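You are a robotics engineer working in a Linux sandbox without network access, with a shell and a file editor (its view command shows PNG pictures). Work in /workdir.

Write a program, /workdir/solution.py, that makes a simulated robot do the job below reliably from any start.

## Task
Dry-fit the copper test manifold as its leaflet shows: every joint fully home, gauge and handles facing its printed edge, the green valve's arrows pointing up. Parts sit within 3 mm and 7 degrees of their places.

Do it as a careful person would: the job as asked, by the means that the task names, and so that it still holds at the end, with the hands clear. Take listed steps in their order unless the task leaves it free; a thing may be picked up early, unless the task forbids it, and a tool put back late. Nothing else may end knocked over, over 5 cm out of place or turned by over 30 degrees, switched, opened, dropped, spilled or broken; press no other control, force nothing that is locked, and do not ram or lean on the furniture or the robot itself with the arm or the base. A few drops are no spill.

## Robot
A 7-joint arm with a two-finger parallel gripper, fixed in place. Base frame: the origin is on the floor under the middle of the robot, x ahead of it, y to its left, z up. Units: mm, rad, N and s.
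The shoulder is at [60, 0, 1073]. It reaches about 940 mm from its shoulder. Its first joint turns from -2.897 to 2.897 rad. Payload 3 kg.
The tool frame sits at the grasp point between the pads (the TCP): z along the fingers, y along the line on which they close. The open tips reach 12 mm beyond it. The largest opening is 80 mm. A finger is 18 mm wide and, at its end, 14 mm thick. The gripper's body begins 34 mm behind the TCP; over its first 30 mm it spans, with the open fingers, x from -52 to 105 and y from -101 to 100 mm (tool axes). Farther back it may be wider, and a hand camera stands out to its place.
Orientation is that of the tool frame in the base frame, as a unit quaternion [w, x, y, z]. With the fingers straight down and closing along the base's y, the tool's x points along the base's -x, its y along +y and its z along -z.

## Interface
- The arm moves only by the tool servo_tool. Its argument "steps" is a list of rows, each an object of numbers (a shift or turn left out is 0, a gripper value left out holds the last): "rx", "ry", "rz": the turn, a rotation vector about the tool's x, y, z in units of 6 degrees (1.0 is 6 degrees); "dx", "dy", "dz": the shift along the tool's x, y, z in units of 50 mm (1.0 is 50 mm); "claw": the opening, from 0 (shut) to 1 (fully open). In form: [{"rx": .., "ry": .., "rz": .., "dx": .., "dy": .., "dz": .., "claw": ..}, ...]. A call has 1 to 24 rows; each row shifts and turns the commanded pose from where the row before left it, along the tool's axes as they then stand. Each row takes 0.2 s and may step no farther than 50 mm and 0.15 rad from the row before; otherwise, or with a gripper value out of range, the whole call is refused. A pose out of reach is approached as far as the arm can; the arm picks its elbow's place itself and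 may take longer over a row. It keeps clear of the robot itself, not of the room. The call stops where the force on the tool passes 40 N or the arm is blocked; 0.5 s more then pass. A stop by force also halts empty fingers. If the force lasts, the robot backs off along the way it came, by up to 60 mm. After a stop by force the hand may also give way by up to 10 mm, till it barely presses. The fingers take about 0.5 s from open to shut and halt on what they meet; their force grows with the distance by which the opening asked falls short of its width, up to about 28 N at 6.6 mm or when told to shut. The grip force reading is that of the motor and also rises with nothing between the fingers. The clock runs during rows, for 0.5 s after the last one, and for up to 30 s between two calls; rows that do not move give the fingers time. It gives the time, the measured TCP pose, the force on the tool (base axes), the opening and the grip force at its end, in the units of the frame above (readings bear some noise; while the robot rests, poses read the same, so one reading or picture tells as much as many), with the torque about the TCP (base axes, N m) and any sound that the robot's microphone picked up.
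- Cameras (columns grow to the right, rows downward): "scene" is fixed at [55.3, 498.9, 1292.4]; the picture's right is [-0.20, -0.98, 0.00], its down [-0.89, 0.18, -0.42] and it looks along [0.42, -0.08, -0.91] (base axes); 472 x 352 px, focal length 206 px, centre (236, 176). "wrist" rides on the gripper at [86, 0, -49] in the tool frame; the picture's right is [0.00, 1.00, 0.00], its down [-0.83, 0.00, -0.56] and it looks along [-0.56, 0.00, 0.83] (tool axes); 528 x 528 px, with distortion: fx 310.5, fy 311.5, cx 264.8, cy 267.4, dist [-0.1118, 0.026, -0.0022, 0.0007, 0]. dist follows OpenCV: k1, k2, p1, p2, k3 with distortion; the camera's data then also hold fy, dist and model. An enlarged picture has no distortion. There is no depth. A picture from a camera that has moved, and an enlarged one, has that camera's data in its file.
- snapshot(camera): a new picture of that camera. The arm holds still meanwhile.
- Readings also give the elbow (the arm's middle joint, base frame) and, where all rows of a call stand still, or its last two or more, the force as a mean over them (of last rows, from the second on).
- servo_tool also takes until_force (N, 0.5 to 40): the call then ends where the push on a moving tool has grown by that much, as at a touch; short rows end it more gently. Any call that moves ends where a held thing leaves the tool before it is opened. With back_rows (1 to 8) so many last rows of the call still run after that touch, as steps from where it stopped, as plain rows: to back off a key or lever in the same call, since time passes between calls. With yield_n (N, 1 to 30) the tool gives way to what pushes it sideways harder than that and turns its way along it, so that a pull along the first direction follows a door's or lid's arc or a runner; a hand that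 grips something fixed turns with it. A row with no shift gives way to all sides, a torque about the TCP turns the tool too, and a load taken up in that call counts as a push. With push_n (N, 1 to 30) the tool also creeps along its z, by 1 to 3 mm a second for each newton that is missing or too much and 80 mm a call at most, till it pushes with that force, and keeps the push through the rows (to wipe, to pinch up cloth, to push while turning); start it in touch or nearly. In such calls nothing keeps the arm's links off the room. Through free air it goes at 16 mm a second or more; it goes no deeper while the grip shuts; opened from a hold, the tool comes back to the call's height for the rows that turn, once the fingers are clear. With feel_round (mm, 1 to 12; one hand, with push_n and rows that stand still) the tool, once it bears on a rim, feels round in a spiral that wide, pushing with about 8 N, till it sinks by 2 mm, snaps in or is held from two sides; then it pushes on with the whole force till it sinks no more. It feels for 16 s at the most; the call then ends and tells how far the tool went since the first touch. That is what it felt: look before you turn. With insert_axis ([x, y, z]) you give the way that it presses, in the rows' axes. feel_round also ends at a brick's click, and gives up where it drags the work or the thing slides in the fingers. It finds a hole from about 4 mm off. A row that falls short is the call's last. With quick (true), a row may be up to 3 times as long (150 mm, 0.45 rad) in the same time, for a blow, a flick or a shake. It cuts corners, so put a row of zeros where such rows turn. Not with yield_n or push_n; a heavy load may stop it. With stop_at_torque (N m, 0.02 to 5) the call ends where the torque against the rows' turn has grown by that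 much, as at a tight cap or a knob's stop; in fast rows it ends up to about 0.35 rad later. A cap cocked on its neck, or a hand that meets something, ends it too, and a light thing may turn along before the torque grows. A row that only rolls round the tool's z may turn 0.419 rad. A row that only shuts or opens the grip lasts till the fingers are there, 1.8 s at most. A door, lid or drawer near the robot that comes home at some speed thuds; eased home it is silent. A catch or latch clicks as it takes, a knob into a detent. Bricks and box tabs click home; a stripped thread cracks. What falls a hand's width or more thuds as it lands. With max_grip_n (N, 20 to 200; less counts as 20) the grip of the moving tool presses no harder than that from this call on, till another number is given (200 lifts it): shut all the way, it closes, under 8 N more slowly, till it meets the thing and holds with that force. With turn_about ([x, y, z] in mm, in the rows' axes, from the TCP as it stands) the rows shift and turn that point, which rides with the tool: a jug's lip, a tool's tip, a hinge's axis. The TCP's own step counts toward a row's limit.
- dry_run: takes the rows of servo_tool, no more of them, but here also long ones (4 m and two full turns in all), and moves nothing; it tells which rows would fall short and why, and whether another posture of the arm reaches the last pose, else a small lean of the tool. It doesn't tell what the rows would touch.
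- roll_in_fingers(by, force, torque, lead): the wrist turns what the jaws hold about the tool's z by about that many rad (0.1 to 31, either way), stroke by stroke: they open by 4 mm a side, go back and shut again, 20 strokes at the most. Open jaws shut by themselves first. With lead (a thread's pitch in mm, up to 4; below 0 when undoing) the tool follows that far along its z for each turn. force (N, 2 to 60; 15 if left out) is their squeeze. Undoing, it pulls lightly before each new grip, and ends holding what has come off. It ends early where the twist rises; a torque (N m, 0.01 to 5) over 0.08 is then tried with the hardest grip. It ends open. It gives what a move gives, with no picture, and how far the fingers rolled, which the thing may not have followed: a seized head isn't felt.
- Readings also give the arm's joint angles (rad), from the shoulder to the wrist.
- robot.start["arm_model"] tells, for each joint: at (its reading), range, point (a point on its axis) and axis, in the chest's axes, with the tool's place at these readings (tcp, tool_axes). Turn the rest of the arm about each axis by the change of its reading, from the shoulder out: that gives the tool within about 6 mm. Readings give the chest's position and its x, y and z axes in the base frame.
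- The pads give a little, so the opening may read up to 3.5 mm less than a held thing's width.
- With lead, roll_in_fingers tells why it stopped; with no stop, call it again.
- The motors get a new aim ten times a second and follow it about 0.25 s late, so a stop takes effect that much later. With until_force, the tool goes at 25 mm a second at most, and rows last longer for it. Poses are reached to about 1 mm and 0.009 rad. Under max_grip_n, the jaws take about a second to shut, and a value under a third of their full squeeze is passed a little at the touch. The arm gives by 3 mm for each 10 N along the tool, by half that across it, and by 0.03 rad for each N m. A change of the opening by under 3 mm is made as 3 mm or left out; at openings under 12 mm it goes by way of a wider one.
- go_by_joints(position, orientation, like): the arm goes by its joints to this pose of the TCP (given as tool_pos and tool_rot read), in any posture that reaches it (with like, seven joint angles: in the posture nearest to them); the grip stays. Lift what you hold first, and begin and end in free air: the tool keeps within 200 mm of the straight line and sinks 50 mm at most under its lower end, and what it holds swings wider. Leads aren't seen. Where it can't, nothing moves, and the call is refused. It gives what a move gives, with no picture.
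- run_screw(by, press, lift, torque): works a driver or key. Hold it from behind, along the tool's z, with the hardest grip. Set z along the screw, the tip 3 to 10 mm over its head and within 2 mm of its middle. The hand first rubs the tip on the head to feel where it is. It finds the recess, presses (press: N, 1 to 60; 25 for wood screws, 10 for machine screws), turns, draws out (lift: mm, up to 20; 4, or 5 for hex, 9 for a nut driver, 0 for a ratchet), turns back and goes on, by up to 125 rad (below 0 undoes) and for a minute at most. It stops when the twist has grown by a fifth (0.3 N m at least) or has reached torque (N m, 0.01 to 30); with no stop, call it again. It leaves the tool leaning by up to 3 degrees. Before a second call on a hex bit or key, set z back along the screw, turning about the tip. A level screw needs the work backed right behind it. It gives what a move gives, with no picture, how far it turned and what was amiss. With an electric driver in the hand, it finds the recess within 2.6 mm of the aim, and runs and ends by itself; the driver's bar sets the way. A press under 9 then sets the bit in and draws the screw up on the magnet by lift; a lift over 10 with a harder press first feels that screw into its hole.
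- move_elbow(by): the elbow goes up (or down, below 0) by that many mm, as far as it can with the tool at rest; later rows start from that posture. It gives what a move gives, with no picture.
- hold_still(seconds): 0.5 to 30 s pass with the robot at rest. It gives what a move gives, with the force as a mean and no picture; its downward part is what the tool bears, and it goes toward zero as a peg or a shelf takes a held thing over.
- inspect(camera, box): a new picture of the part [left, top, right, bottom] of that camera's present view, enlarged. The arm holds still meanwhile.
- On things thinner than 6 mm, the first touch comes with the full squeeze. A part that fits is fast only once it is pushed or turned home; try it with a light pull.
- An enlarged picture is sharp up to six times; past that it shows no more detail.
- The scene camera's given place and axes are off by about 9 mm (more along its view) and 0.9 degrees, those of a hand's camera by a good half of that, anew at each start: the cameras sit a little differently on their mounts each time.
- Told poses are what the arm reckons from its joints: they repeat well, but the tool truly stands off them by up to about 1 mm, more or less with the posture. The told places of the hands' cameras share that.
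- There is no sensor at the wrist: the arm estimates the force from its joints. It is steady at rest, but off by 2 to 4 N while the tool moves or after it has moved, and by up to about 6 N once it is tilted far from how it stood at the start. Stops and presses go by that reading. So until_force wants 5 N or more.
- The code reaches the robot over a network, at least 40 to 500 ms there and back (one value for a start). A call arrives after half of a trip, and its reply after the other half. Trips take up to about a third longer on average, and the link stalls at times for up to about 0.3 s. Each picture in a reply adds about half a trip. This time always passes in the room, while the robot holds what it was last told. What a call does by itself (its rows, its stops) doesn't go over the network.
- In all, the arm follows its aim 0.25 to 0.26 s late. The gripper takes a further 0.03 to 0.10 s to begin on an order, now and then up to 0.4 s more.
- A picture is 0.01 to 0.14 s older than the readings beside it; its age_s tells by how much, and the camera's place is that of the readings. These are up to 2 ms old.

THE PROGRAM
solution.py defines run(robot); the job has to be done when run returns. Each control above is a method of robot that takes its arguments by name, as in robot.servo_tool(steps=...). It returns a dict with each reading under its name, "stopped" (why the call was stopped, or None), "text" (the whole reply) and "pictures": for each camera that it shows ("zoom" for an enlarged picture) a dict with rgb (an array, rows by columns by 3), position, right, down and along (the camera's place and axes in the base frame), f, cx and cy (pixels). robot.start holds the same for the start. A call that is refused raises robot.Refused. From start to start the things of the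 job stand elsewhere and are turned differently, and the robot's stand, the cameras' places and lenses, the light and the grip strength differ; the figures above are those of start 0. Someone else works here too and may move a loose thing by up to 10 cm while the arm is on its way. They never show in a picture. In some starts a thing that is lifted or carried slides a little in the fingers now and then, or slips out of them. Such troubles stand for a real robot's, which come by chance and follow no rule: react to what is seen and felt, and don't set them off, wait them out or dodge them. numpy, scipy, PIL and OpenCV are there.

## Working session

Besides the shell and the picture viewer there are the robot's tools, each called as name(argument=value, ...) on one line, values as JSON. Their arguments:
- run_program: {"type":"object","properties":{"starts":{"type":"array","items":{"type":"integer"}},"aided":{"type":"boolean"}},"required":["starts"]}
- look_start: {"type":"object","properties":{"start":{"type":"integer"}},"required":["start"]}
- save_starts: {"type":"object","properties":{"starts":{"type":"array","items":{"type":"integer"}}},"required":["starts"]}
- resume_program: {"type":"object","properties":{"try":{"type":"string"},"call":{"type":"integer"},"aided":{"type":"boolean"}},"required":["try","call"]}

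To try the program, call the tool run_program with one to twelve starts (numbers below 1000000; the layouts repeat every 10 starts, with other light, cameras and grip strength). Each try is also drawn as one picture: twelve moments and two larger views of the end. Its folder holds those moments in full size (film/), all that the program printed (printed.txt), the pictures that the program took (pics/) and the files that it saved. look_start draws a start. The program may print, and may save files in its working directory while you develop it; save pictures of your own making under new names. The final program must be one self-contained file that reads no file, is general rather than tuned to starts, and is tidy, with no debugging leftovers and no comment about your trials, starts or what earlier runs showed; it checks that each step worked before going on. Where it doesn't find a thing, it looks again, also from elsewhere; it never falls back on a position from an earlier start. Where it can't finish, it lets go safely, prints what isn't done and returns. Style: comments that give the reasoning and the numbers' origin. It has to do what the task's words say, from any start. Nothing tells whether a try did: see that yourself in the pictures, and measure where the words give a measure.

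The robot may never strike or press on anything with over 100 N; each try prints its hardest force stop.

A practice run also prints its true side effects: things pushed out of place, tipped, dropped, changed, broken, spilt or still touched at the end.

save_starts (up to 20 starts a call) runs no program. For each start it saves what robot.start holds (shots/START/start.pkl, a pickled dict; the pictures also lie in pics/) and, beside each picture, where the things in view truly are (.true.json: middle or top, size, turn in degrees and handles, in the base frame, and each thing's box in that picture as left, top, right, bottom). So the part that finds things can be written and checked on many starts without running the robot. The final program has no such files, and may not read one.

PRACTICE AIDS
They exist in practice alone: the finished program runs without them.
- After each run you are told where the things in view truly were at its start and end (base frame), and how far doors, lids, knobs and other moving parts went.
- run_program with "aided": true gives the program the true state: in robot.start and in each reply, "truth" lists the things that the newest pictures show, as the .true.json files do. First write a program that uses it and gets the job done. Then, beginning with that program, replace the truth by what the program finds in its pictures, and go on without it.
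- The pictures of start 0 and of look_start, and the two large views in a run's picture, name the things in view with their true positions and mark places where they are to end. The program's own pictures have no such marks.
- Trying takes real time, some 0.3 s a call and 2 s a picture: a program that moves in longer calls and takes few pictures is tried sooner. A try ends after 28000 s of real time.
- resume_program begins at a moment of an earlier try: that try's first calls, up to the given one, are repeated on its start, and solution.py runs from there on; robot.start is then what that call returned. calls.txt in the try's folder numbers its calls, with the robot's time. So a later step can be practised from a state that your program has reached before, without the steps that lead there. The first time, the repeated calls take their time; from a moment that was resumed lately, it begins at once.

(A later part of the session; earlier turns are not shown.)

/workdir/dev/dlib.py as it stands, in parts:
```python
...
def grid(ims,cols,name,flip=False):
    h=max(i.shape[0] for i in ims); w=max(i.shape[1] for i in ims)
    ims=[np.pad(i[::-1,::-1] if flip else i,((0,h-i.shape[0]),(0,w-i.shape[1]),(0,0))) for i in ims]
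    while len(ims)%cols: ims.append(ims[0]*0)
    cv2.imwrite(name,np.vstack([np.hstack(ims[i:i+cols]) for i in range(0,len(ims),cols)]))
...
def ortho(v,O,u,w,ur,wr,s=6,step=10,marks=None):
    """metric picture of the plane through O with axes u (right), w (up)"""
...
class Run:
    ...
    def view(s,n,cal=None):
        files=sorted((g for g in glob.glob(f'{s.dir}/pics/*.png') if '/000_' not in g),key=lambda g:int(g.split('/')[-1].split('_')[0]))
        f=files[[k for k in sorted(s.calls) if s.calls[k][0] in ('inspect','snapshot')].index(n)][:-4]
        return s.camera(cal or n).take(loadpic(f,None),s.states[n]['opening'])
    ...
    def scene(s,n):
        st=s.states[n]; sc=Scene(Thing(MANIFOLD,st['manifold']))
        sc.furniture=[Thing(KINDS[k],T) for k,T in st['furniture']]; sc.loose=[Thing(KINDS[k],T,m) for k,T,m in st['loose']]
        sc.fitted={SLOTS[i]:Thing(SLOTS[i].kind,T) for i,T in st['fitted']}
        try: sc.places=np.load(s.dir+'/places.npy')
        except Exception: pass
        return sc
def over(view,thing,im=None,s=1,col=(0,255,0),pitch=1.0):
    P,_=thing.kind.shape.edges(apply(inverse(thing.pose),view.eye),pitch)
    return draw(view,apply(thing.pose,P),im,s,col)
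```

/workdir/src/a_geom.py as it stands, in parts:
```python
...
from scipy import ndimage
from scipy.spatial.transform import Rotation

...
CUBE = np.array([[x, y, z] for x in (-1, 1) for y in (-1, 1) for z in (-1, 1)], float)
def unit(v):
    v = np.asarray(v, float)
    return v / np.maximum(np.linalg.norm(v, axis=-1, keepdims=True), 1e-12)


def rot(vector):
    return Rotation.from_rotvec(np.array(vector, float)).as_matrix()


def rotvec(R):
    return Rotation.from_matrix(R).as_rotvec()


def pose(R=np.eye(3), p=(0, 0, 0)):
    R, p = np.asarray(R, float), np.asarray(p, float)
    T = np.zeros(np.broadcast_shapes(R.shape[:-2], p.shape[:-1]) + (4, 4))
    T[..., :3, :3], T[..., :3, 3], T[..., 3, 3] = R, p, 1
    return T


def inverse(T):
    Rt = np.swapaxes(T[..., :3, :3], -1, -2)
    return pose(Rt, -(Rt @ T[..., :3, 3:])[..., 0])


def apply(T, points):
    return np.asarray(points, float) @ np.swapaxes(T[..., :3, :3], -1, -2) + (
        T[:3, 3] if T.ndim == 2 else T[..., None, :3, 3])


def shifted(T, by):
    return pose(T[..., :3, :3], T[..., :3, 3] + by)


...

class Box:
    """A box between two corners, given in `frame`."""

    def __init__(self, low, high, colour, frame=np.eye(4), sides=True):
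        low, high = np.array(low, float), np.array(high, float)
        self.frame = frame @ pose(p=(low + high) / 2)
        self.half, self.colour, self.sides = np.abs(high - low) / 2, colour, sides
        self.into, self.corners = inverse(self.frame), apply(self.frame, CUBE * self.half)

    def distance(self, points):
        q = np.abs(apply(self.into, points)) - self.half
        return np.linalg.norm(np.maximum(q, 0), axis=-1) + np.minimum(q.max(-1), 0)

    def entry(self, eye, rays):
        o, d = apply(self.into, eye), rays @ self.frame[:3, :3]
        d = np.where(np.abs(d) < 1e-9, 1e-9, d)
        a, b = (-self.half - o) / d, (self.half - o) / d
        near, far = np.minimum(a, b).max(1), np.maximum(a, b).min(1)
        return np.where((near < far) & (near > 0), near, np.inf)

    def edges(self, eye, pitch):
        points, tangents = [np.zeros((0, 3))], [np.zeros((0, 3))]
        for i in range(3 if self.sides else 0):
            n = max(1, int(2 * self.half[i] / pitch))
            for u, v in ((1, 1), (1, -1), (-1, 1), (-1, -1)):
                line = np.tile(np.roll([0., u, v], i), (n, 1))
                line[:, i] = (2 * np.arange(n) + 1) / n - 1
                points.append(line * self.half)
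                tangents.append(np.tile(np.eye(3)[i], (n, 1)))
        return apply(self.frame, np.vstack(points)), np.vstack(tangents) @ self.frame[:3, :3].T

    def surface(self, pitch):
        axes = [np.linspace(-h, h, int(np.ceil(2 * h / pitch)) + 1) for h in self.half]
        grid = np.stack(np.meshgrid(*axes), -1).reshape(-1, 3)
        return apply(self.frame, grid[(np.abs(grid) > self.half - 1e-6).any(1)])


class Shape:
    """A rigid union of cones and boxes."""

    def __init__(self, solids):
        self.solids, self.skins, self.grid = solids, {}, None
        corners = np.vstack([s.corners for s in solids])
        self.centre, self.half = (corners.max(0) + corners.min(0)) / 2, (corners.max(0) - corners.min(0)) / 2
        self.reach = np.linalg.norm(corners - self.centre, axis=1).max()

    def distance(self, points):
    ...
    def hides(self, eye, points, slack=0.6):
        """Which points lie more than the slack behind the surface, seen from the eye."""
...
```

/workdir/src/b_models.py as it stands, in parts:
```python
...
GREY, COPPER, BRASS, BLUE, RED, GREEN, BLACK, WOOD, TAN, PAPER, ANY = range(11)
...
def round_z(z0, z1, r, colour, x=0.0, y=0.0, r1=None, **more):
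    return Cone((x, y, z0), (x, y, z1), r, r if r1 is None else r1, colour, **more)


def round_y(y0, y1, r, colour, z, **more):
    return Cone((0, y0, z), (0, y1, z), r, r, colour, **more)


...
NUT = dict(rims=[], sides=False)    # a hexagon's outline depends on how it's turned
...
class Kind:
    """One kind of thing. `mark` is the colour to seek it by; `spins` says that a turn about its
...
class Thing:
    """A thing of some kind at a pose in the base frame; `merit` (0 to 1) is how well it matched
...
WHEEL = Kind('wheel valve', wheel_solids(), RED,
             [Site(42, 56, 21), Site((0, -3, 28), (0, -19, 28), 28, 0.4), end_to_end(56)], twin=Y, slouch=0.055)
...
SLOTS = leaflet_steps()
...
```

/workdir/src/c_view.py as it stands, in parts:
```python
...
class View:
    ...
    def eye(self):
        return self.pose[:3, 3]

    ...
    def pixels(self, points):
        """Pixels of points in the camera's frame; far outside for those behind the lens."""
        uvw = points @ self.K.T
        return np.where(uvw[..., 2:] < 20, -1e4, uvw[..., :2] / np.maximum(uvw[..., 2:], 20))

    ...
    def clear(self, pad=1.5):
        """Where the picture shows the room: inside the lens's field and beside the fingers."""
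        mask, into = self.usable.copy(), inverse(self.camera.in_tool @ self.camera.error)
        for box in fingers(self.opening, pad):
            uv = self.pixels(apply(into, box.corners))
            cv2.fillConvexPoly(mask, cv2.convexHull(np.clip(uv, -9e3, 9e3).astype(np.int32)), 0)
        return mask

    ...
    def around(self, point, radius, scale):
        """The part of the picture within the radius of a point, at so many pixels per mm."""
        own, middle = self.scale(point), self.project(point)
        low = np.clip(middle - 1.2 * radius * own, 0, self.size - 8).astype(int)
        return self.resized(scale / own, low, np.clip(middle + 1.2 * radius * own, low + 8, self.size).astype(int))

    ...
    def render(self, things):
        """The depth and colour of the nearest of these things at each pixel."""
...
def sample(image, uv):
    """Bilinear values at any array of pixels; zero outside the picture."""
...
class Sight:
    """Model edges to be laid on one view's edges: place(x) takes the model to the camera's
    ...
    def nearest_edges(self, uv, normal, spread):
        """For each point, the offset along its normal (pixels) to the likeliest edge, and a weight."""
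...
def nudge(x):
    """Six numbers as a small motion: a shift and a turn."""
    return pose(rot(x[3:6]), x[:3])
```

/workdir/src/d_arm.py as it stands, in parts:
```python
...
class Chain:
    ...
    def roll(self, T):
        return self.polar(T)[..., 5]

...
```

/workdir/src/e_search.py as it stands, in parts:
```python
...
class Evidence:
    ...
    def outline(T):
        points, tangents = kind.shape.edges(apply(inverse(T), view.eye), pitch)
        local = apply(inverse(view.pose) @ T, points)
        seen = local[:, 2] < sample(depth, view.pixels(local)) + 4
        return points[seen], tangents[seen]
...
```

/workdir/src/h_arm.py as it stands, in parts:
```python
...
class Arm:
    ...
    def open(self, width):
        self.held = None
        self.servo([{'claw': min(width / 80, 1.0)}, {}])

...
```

View /workdir/view/a.png

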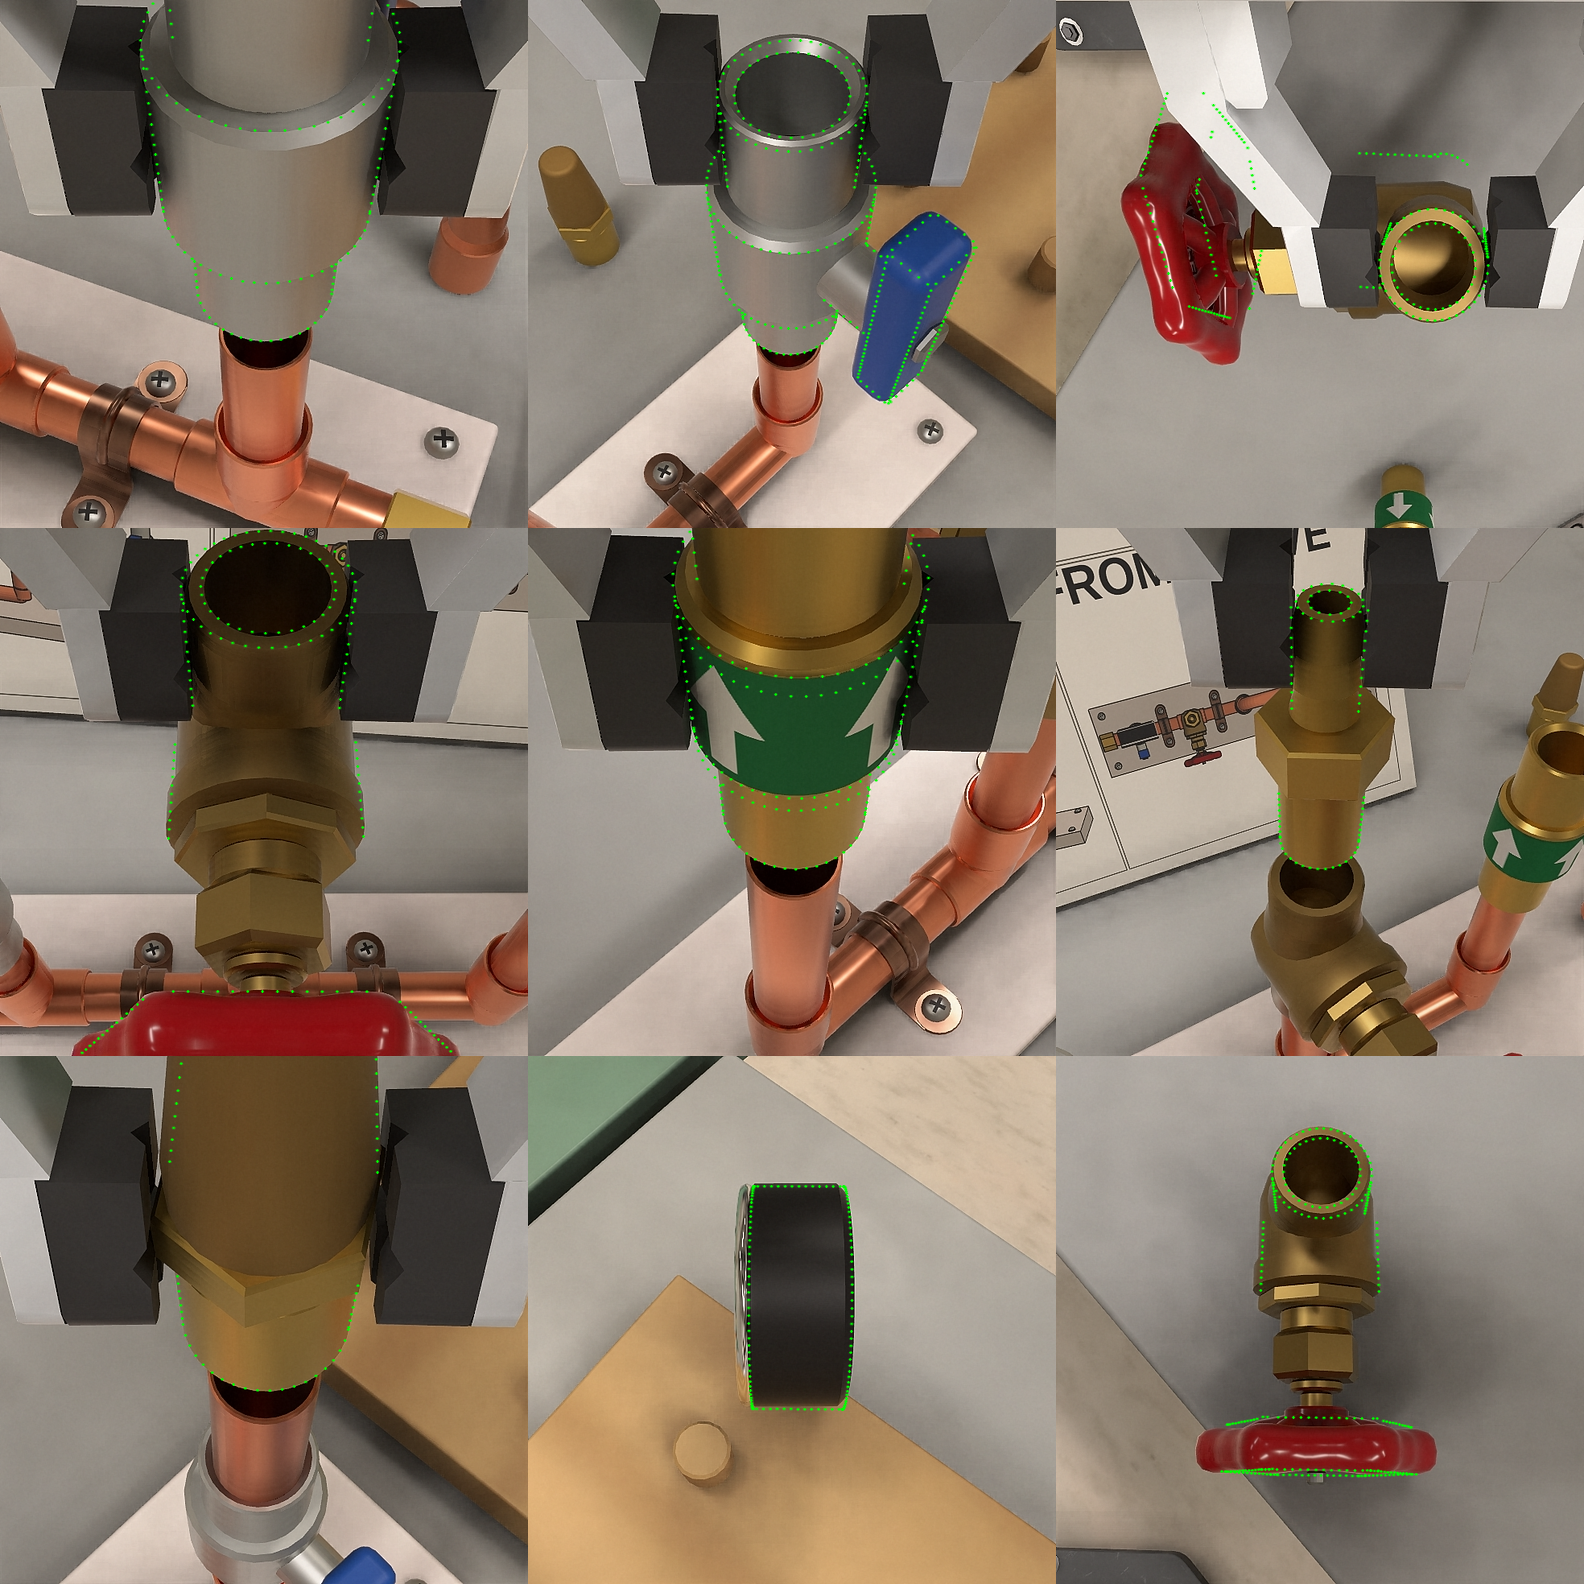

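```bash
cd /workdir; cat > dev/v.py <<'EOF'
from dlib import *
r=Run('010_start14'); ims=[]
pc=[k for k in sorted(r.calls) if r.calls[k][0]=='inspect']
print([k for k in pc if 260<k<450])
W=r.scene(330).fitted[SLOTS[7]]
for n in [k for k in pc if 321<k<328 or 434<k<441]:
    v=r.view(n); v=v.around(W.centre,50,5); ims.append(over(v,W,pitch=2))
W=[t for t in r.scene(307).loose if t.kind is WHEEL][0]
for n in [k for k in pc if 286<k<305 and k!=293]:
    v=r.view(n); v=v.around(W.centre,45,5); ims.append(over(v,W,pitch=2))
grid(ims,3,'/workdir/view/a.png',flip=True)
EOF
cd dev; export OMP_NUM_THREADS=1 OPENBLAS_NUM_THREADS=1; python v.py
```

```text
[264, 266, 268, 270, 272, 282, 289, 291, 293, 302, 304, 306, 313, 315, 325, 327, 329, 331, 334, 343, 345, 354, 356, 358, 360, 362, 369, 371, 380, 382, 384, 386, 388, 397, 399, 408, 410, 413, 415, 419, 427, 429, 438, 440, 443, 445, 448]
```

View /workdir/view/a.png

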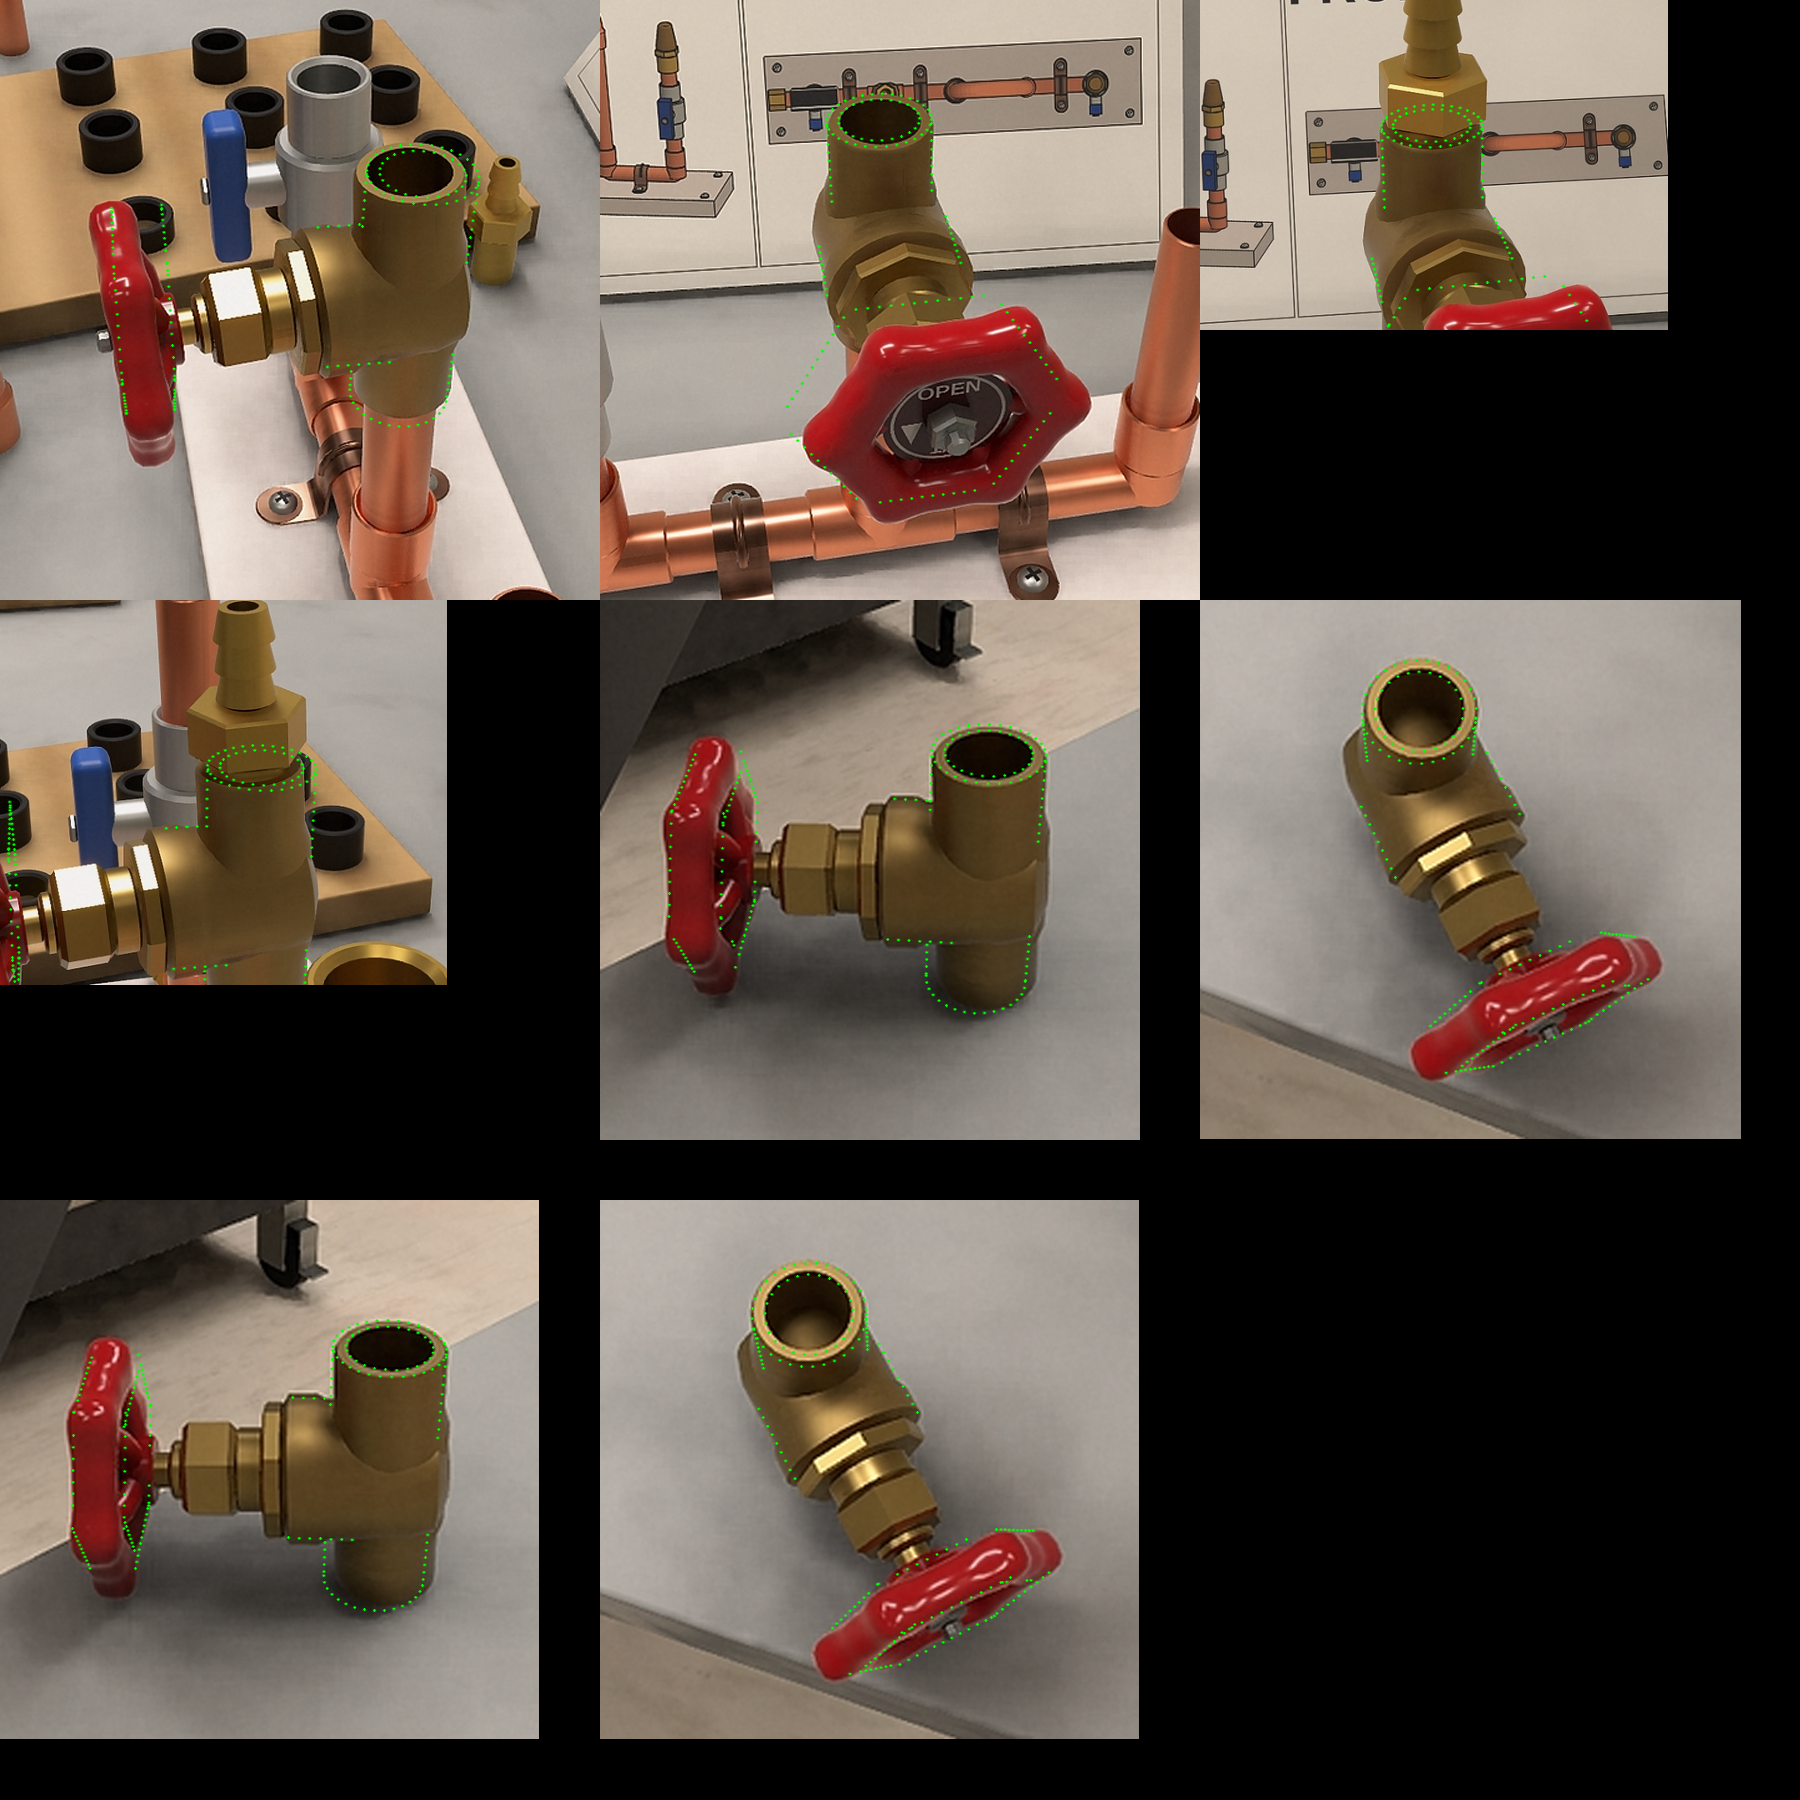

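```bash
cd /workdir; python - <<'EOF'
s=open('src/a_geom.py').read()
s=s.replace("from scipy.spatial.transform import Rotation","from scipy.spatial import cKDTree\nfrom scipy.spatial.transform import Rotation")
old=s[s.index('class Box:'):s.index('class Shape:')]
new='''class Box:
    """A box between two corners, given in `frame`, with its edges rounded by `r`."""

    def __init__(self, low, high, colour, frame=np.eye(4), sides=True, r=0.0):
        low, high = np.array(low, float), np.array(high, float)
        self.frame = frame @ pose(p=(low + high) / 2)
        self.half, self.colour, self.sides, self.r = np.abs(high - low) / 2, colour, sides, r
        self.into, self.corners = inverse(self.frame), apply(self.frame, CUBE * self.half)

    def distance(self, points):
        q = np.abs(apply(self.into, points)) - self.half
        return np.linalg.norm(np.maximum(q, 0), axis=-1) + np.minimum(q.max(-1), 0)

    def entry(self, eye, rays):
        o, d = apply(self.into, eye), rays @ self.frame[:3, :3]
        d = np.where(np.abs(d) < 1e-9, 1e-9, d)
        half = self.half - 0.3 * self.r     # the largest sharp box inside the rounded one
        a, b = (-half - o) / d, (half - o) / d
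        near, far = np.minimum(a, b).max(1), np.maximum(a, b).min(1)
        return np.where((near < far) & (near > 0), near, np.inf)

    def edges(self, eye, pitch):
        points, tangents, core = [np.zeros((0, 3))], [np.zeros((0, 3))], self.half - self.r
        for i, along in enumerate(np.eye(3) if self.sides else []):
            n = max(1, int(2 * core[i] / pitch))
            for corner in np.roll([(0, 1, 1), (0, 1, -1), (0, -1, 1), (0, -1, -1)], i, 1):
                out = unit(np.cross(along, apply(self.into, eye) - corner * core))
                out *= np.sign(out @ corner)
                # A rounded edge shows only where it's the outline.
                if self.r == 0 or (out * corner).min() >= 0:
                    points.append((corner + np.outer((2 * np.arange(n) + 1) / n - 1, along)) * core + self.r * out)
                    tangents.append(np.tile(along, (n, 1)))
        return apply(self.frame, np.vstack(points)), np.vstack(tangents) @ self.frame[:3, :3].T

    def surface(self, pitch):
        axes = [np.linspace(-h, h, int(np.ceil(2 * h / pitch)) + 1) for h in self.half]
        grid = np.stack(np.meshgrid(*axes), -1).reshape(-1, 3)
        return apply(self.frame, grid[(np.abs(grid) > self.half - 1e-6).any(1)])


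class Tube:
    """A bent round bar, as a string of balls that lie close together along its spine."""

    def __init__(self, spine, r, colour):
        self.spine, self.r, self.colour, self.tree = spine, r, colour, cKDTree(spine)
        self.along = unit(np.gradient(spine, axis=0))
        self.step = np.linalg.norm(np.diff(spine, axis=0), axis=1).mean()
        self.corners = np.where(CUBE > 0, spine.max(0) + r, spine.min(0) - r)

    def distance(self, points):
        return self.tree.query(points)[0] - self.r

    def entry(self, eye, rays):
        a, b = np.sum(rays ** 2, 1)[:, None], rays @ (self.spine - eye).T
        square = b * b - a * (np.sum((self.spine - eye) ** 2, 1) - self.r ** 2)
        return np.where((square > 0) & (b > 0), (b - np.sqrt(np.abs(square))) / a, np.inf).min(1)

    def rings(self, axes, pitch, n):
        """Spine points a pitch apart, and n directions round each, square to its axis."""
        pick, turn = np.s_[::max(1, round(pitch / self.step))], np.linspace(0, 2 * np.pi, n, endpoint=False)
        u = unit(np.cross(axes[pick], (0.01, 1, 0.02)))
        out = np.cos(turn)[:, None, None] * u + np.sin(turn)[:, None, None] * np.cross(unit(axes[pick]), u)
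        return self.spine[pick], self.along[pick], out

    def edges(self, eye, pitch):
        """Of each ball's outline, the bits that its neighbours leave bare."""
        centres, along, out = self.rings(self.spine - eye, pitch, 32)
        bare = np.abs(np.sum(out * along, -1)) < 0.1
        return (centres + self.r * out)[bare], unit(np.cross(out, centres - eye))[bare]

    def surface(self, pitch):
        centres, _, out = self.rings(self.along, pitch, int(2 * np.pi * self.r / pitch) + 1)
        return (centres + self.r * out).reshape(-1, 3)


'''
s=s.replace(old,new).replace("A rigid union of cones and boxes.","A rigid union of cones, boxes and tubes.")
open('src/a_geom.py','w').write(s)
EOF
cat > dev/v.py <<'EOF'
from dlib import *
r=Run('010_start14'); ims=[]
W=[t for t in r.scene(307).loose if t.kind is WHEEL][0]
T=W.pose; print(T)
for n in (289,302):
    ims.append(ortho(r.view(n),T[:3,3],-T[:3,1],T[:3,2],(-20,70),(-10,70),s=9,step=5))
ims.append(ortho(r.view(306),apply(T,[0,0,28]),T[:3,0],T[:3,1],(-40,40),(-70,20),s=8,step=5))
W=r.scene(330).fitted[SLOTS[7]]; T=r.scene(330).manifold.pose@SLOTS[7].pose@pose(rot(Z*0.04))
ims.append(ortho(r.view(327),apply(T,[0,-55,28]),T[:3,0],T[:3,2],(-40,40),(-40,40),s=9,step=5))
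grid(ims,2,'/workdir/view/a.png')
EOF
cd dev; export OMP_NUM_THREADS=1 OPENBLAS_NUM_THREADS=1; python v.py
```

```text
[[  1.    -0.02  -0.04 216.34]
 [  0.02   1.    -0.01 340.24]
 [  0.04   0.01   1.   729.97]
 [  0.     0.     0.     1.  ]]
```

View /workdir/view/a.png

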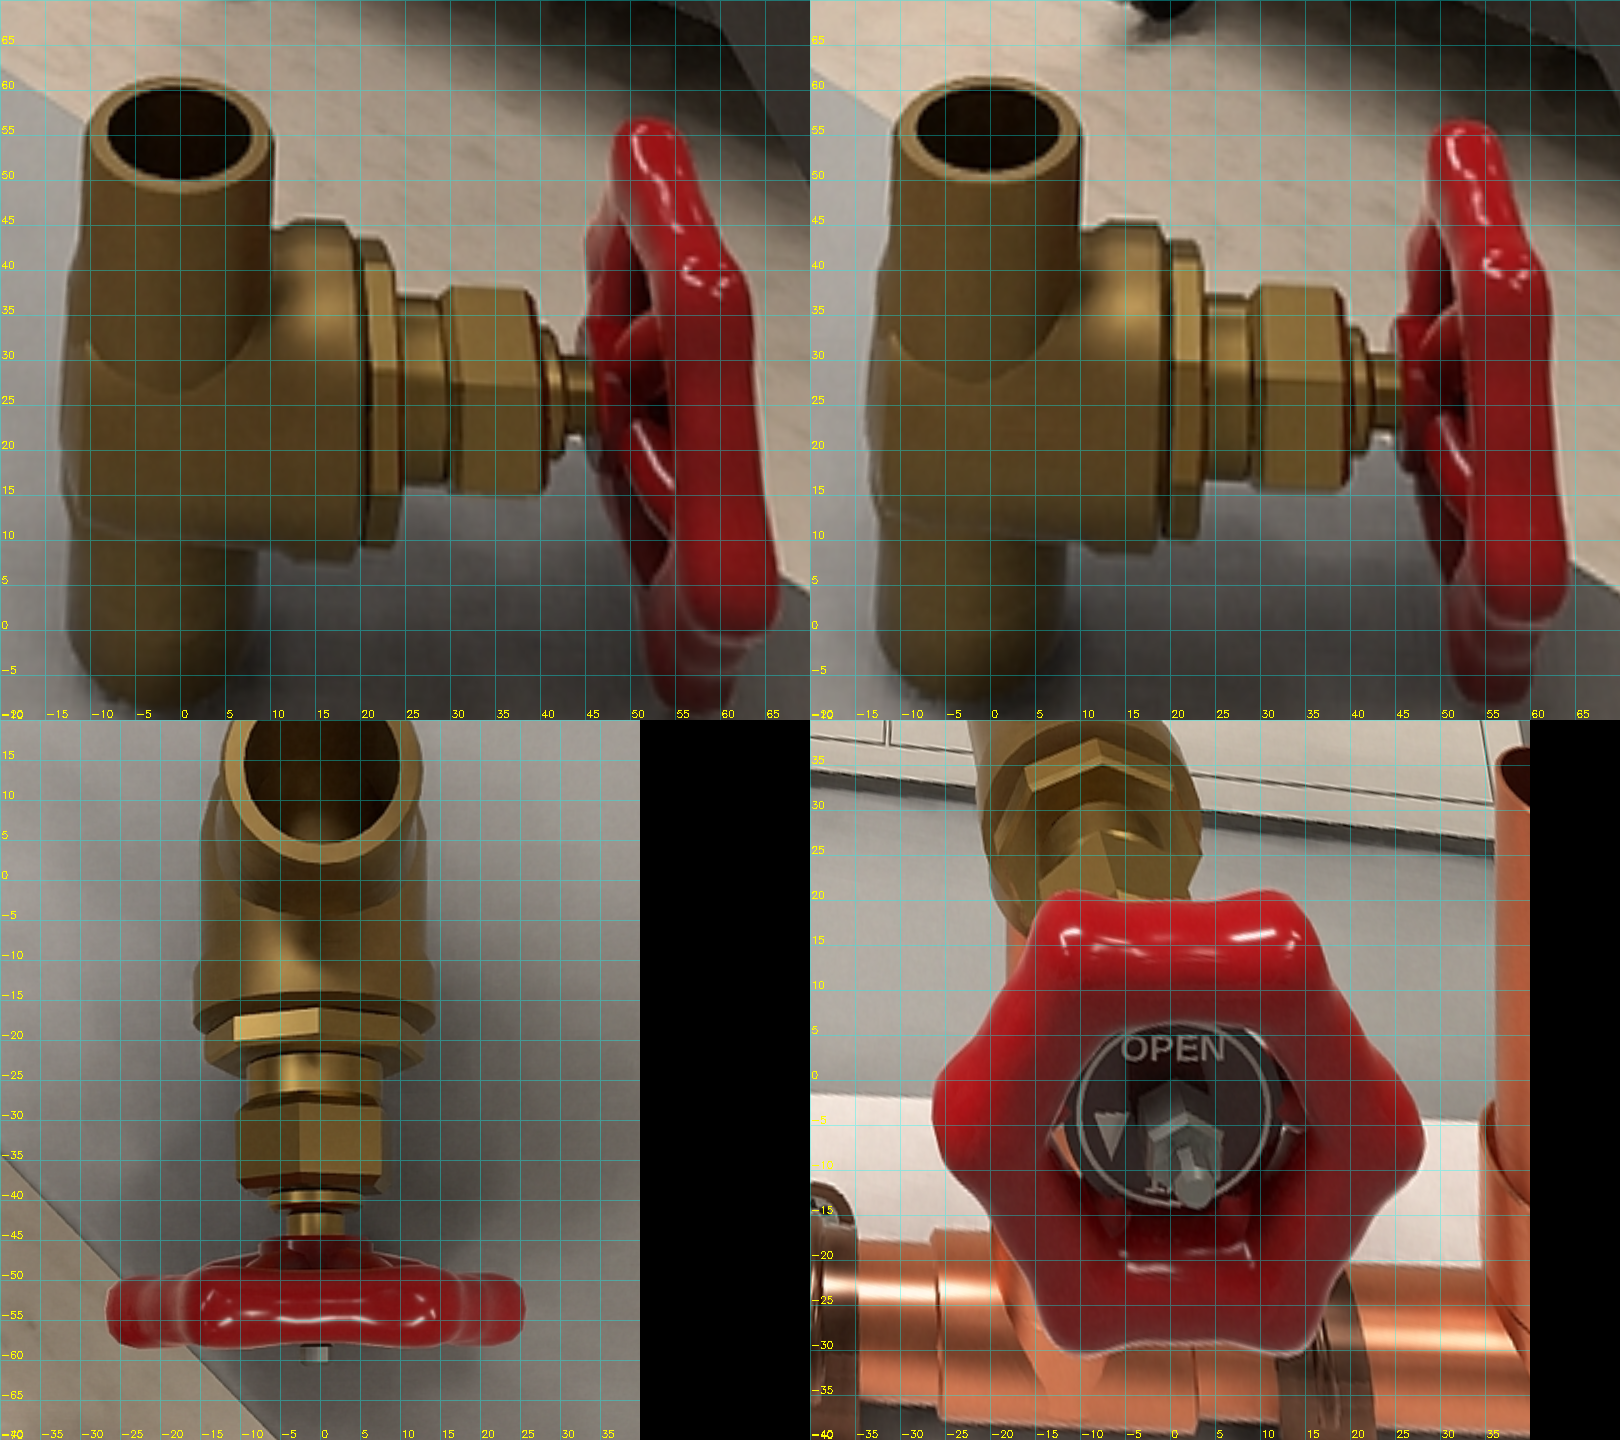

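```bash
cd /workdir; cat > dev/mfit.py <<'EOF'
from dlib import *
def mfit(build,dims,groups,spreads=(2,1.2,0.7,0.5),dprior=1.0,pitch=1.2):
    """groups: list of [views, pose, known]"""
    names=list(dims); nd=len(names); x0=np.array([dims[k] for k in names],float); x=x0.copy()
    G=len(groups); allv=[(g,v) for g,gr in enumerate(groups) for v in gr[0]]
    poses=[gr[1].copy() for gr in groups]; offs=np.zeros((len(allv),3)); N=nd+6*G+3*len(allv)
    prep=[]
    sh=Shape(build(**dims))
    for g,v in allv:
        c=apply(poses[g],sh.centre); v=v.around(c,sh.reach+6,min(v.scale(c),6))
        depth=np.where(v.clear()>0,v.render(groups[g][2])[0],0); depth=cv2.erode(np.minimum(depth,1e4).astype(np.float32),np.ones((5,5),np.uint8))
        prep.append((g,v,depth,Sight(v,None,None)))
    for spread in spreads:
      for it in range(3):
        H=np.zeros((N,N)); b=np.zeros(N); H[:nd,:nd]=np.eye(nd)/dprior**2; b[:nd]=(x0-x)/dprior**2
        for g in range(G): H[nd+6*g:nd+6*g+6,nd+6*g:nd+6*g+6]=np.diag(1/np.array([3,3,3,.1,.1,.1])**2)
        sh=Shape(build(**dict(zip(names,x)))); shs=[Shape(build(**dict(zip(names,x+0.15*e)))) for e in np.eye(nd)]
        mets=[]
        for k,(g,v,depth,sight) in enumerate(prep):
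            o=nd+6*G+3*k; H[o:o+3,o:o+3]+=np.eye(3)/0.3**2; b[o:o+3]-=offs[k]/0.3**2
            T=shifted(inverse(v.pose)@poses[g],offs[k]); eye=inverse(T)[:3,3]
            f=[s.edges(eye,pitch) for s in sh.solids]; idx=np.concatenate([np.full(len(a),i) for i,(a,_) in enumerate(f)]); P,Tn=(np.vstack(c) for c in zip(*f))
            aside=0.05*unit(np.cross(P-eye,Tn)); seen=~(sh.hides(eye,P+aside)&sh.hides(eye,P-aside))
            L=apply(T,P); seen&=L[:,2]<sample(depth,v.pixels(L))+4
            P,Tn,idx=P[seen],Tn[seen],idx[seen]
            if len(P)<5: continue
            uv=v.pixels(apply(T,P)); al=unit(v.pixels(apply(T,P+0.2*Tn))-uv); n=np.column_stack([-al[:,1],al[:,0]])
            scale=v.K[0,0]/apply(T,P)[:,2].mean(); width=max(spread*scale,0.8)
            off,w=sight.nearest_edges(uv,n,width); mets.append(np.mean(w*(np.abs(off)<max(0.5*scale,1))))
            w=w/(1+(off/(0.7*width))**2)**2/max(0.6*scale,1.5)**2
            J=np.zeros((len(P),N))
            for i,s2 in enumerate(shs):
                for j,s in enumerate(s2.solids):
                    m=idx==j
                    if not m.any(): continue
                    Q=s.edges(eye,pitch)[0]
                    if len(Q)==0: continue
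                    d,nn=cKDTree(Q).query(P[m]); J[m,i]=((v.pixels(apply(T,Q[nn]))-uv[m])*n[m]).sum(1)/0.15*(d<1)
            for i in range(6):
                d=np.zeros(6); d[i]=1e-3; J[:,nd+6*g+i]=((v.pixels(apply(T@nudge(d),P))-uv)*n).sum(1)/1e-3
            for i in range(3): J[:,o+i]=((v.pixels(apply(T,P)+1e-3*np.eye(3)[i])-uv)*n).sum(1)/1e-3
            H+=J.T@(J*w[:,None]); b+=J.T@(w*off)
        C=np.linalg.inv(H); d=C@b; x+=d[:nd]
        for g in range(G): poses[g]=poses[g]@nudge(d[nd+6*g:nd+6*g+6])
        offs+=d[nd+6*G:].reshape(-1,3)
    print({k:(round(a,2),round(s,2)) for k,a,s in zip(names,x.tolist(),np.sqrt(np.diag(C)).tolist())}); print('met',np.array(mets),np.mean(mets))
    kind=Kind('x',build(**dict(zip(names,x))),ANY)
    return [over(v,Thing(kind,v.pose@shifted(inverse(v.pose)@poses[g],offs[k])),pitch=1.5) for k,(g,v,_,_) in enumerate(prep)],poses
def fit_size(ims,size=400): return [cv2.resize(i,None,fx=size/max(i.shape),fy=size/max(i.shape),interpolation=cv2.INTER_AREA) for i in ims]
EOF
cat > dev/v.py <<'EOF'
from mfit import *
r=Run('010_start14'); q=Run('010_start13')
def loose(r,n,kind): return [t for t in r.scene(n).loose if t.kind is kind]
def wheel(rs=10.6,rb=13.7,rc=14.6,yb=9,yc=-12,yd=-19.3,rn=8.3,rr=19,lobe=2.2,l2=0.5,rt=4.3,yr=-54.5,bore=8.1,rst=3.5,rh=7,yh=-45.5,h=56):
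    t=np.linspace(0,2*np.pi,97); rad=rr+lobe*np.cos(6*t)+l2*np.cos(12*t)
    ring=Tube(np.column_stack([rad*np.cos(t),0*t+yr,h/2+rad*np.sin(t)]),rt,RED)
    return [ring,round_z(0,20,rs,BRASS,rims=[(0,rs),(0,bore)],bore=8.1),round_z(h,36,rs,BRASS,rims=[(0,rs),(0,bore)],bore=8.1),
      round_y(yb,yc,rb,BRASS,h/2,rims=[]),round_y(yb+3,yb,10,BRASS,h/2,**NUT),round_y(yc,yd,rc,BRASS,h/2,rims=[(1,rc)]),round_y(-19,-23.5,13,BRASS,h/2,**NUT),round_y(-23.5,-29,rn,BRASS,h/2,rims=[]),
      round_y(-29,-39,9.7,BRASS,h/2,**NUT),round_y(-39,-42,5.7,BRASS,h/2,**NUT),round_y(-42,-46,rst,BRASS,h/2,rims=[]),round_y(yh,-50,rh,RED,h/2,rims=[(0,rh)]),round_y(-50,-54,16,ANY,h/2,**NUT)]
import inspect
dims={k:p.default for k,p in inspect.signature(wheel).parameters.items()}
W=loose(r,307,WHEEL)[0]; W1=loose(r,294,WHEEL)[0]; W0=loose(r,273,WHEEL)[0]
sc=r.scene(330); F=sc.manifold.pose@SLOTS[7].pose@pose(rot(Z*0.04),(0,-2,0))
groups=[[[r.view(n) for n in (289,291,293)],W1.pose,[]],[[r.view(n) for n in (302,304,306)],W.pose,[]],[[r.view(n) for n in (268,270,272)],W0.pose,r.scene(273).furniture],[[r.view(n) for n in (325,327)],F,[sc.fitted[SLOTS[2]]]]]
ims,poses=mfit(wheel,dims,groups,(3,2,1.2,0.7,0.5))
for T in poses[:2]: print(np.degrees(T[2,:2]),T[2,3])
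f=inverse(sc.manifold.pose@SLOTS[7].pose)@poses[-1]; print(f[:3,3],np.degrees(rotvec(f[:3,:3])))
grid(fit_size(ims),4,'/workdir/view/a.png',flip=True)
EOF
cd dev; export OMP_NUM_THREADS=1 OPENBLAS_NUM_THREADS=1; time python v.py
```

```text
{'rs': (10.12, 0.03), 'rb': (14.05, 0.06), 'rc': (14.62, 0.08), 'yb': (9.0, 1.0), 'yc': (-12.0, 1.0), 'yd': (-21.41, 0.07), 'rn': (8.39, 0.11), 'rr': (19.15, 0.06), 'lobe': (2.03, 0.06), 'l2': (1.07, 0.07), 'rt': (4.37, 0.02), 'yr': (-55.55, 0.06), 'bore': (7.98, 0.04), 'rst': (3.52, 0.12), 'rh': (6.57, 0.13), 'yh': (-46.52, 0.08), 'h': (55.87, 0.12)}
met [0.78 0.77 0.84 0.77 0.79 0.84 0.64 0.78 0.73 0.87 0.71] 0.7751777
[0.08 2.89] 730.072119909567
[0.54 2.91] 730.143227792505
[-0.26 -0.99  0.29] [ 2.08 -0.04  2.55]
real	0m7.089s
user	0m6.961s
sys	0m0.078s
```

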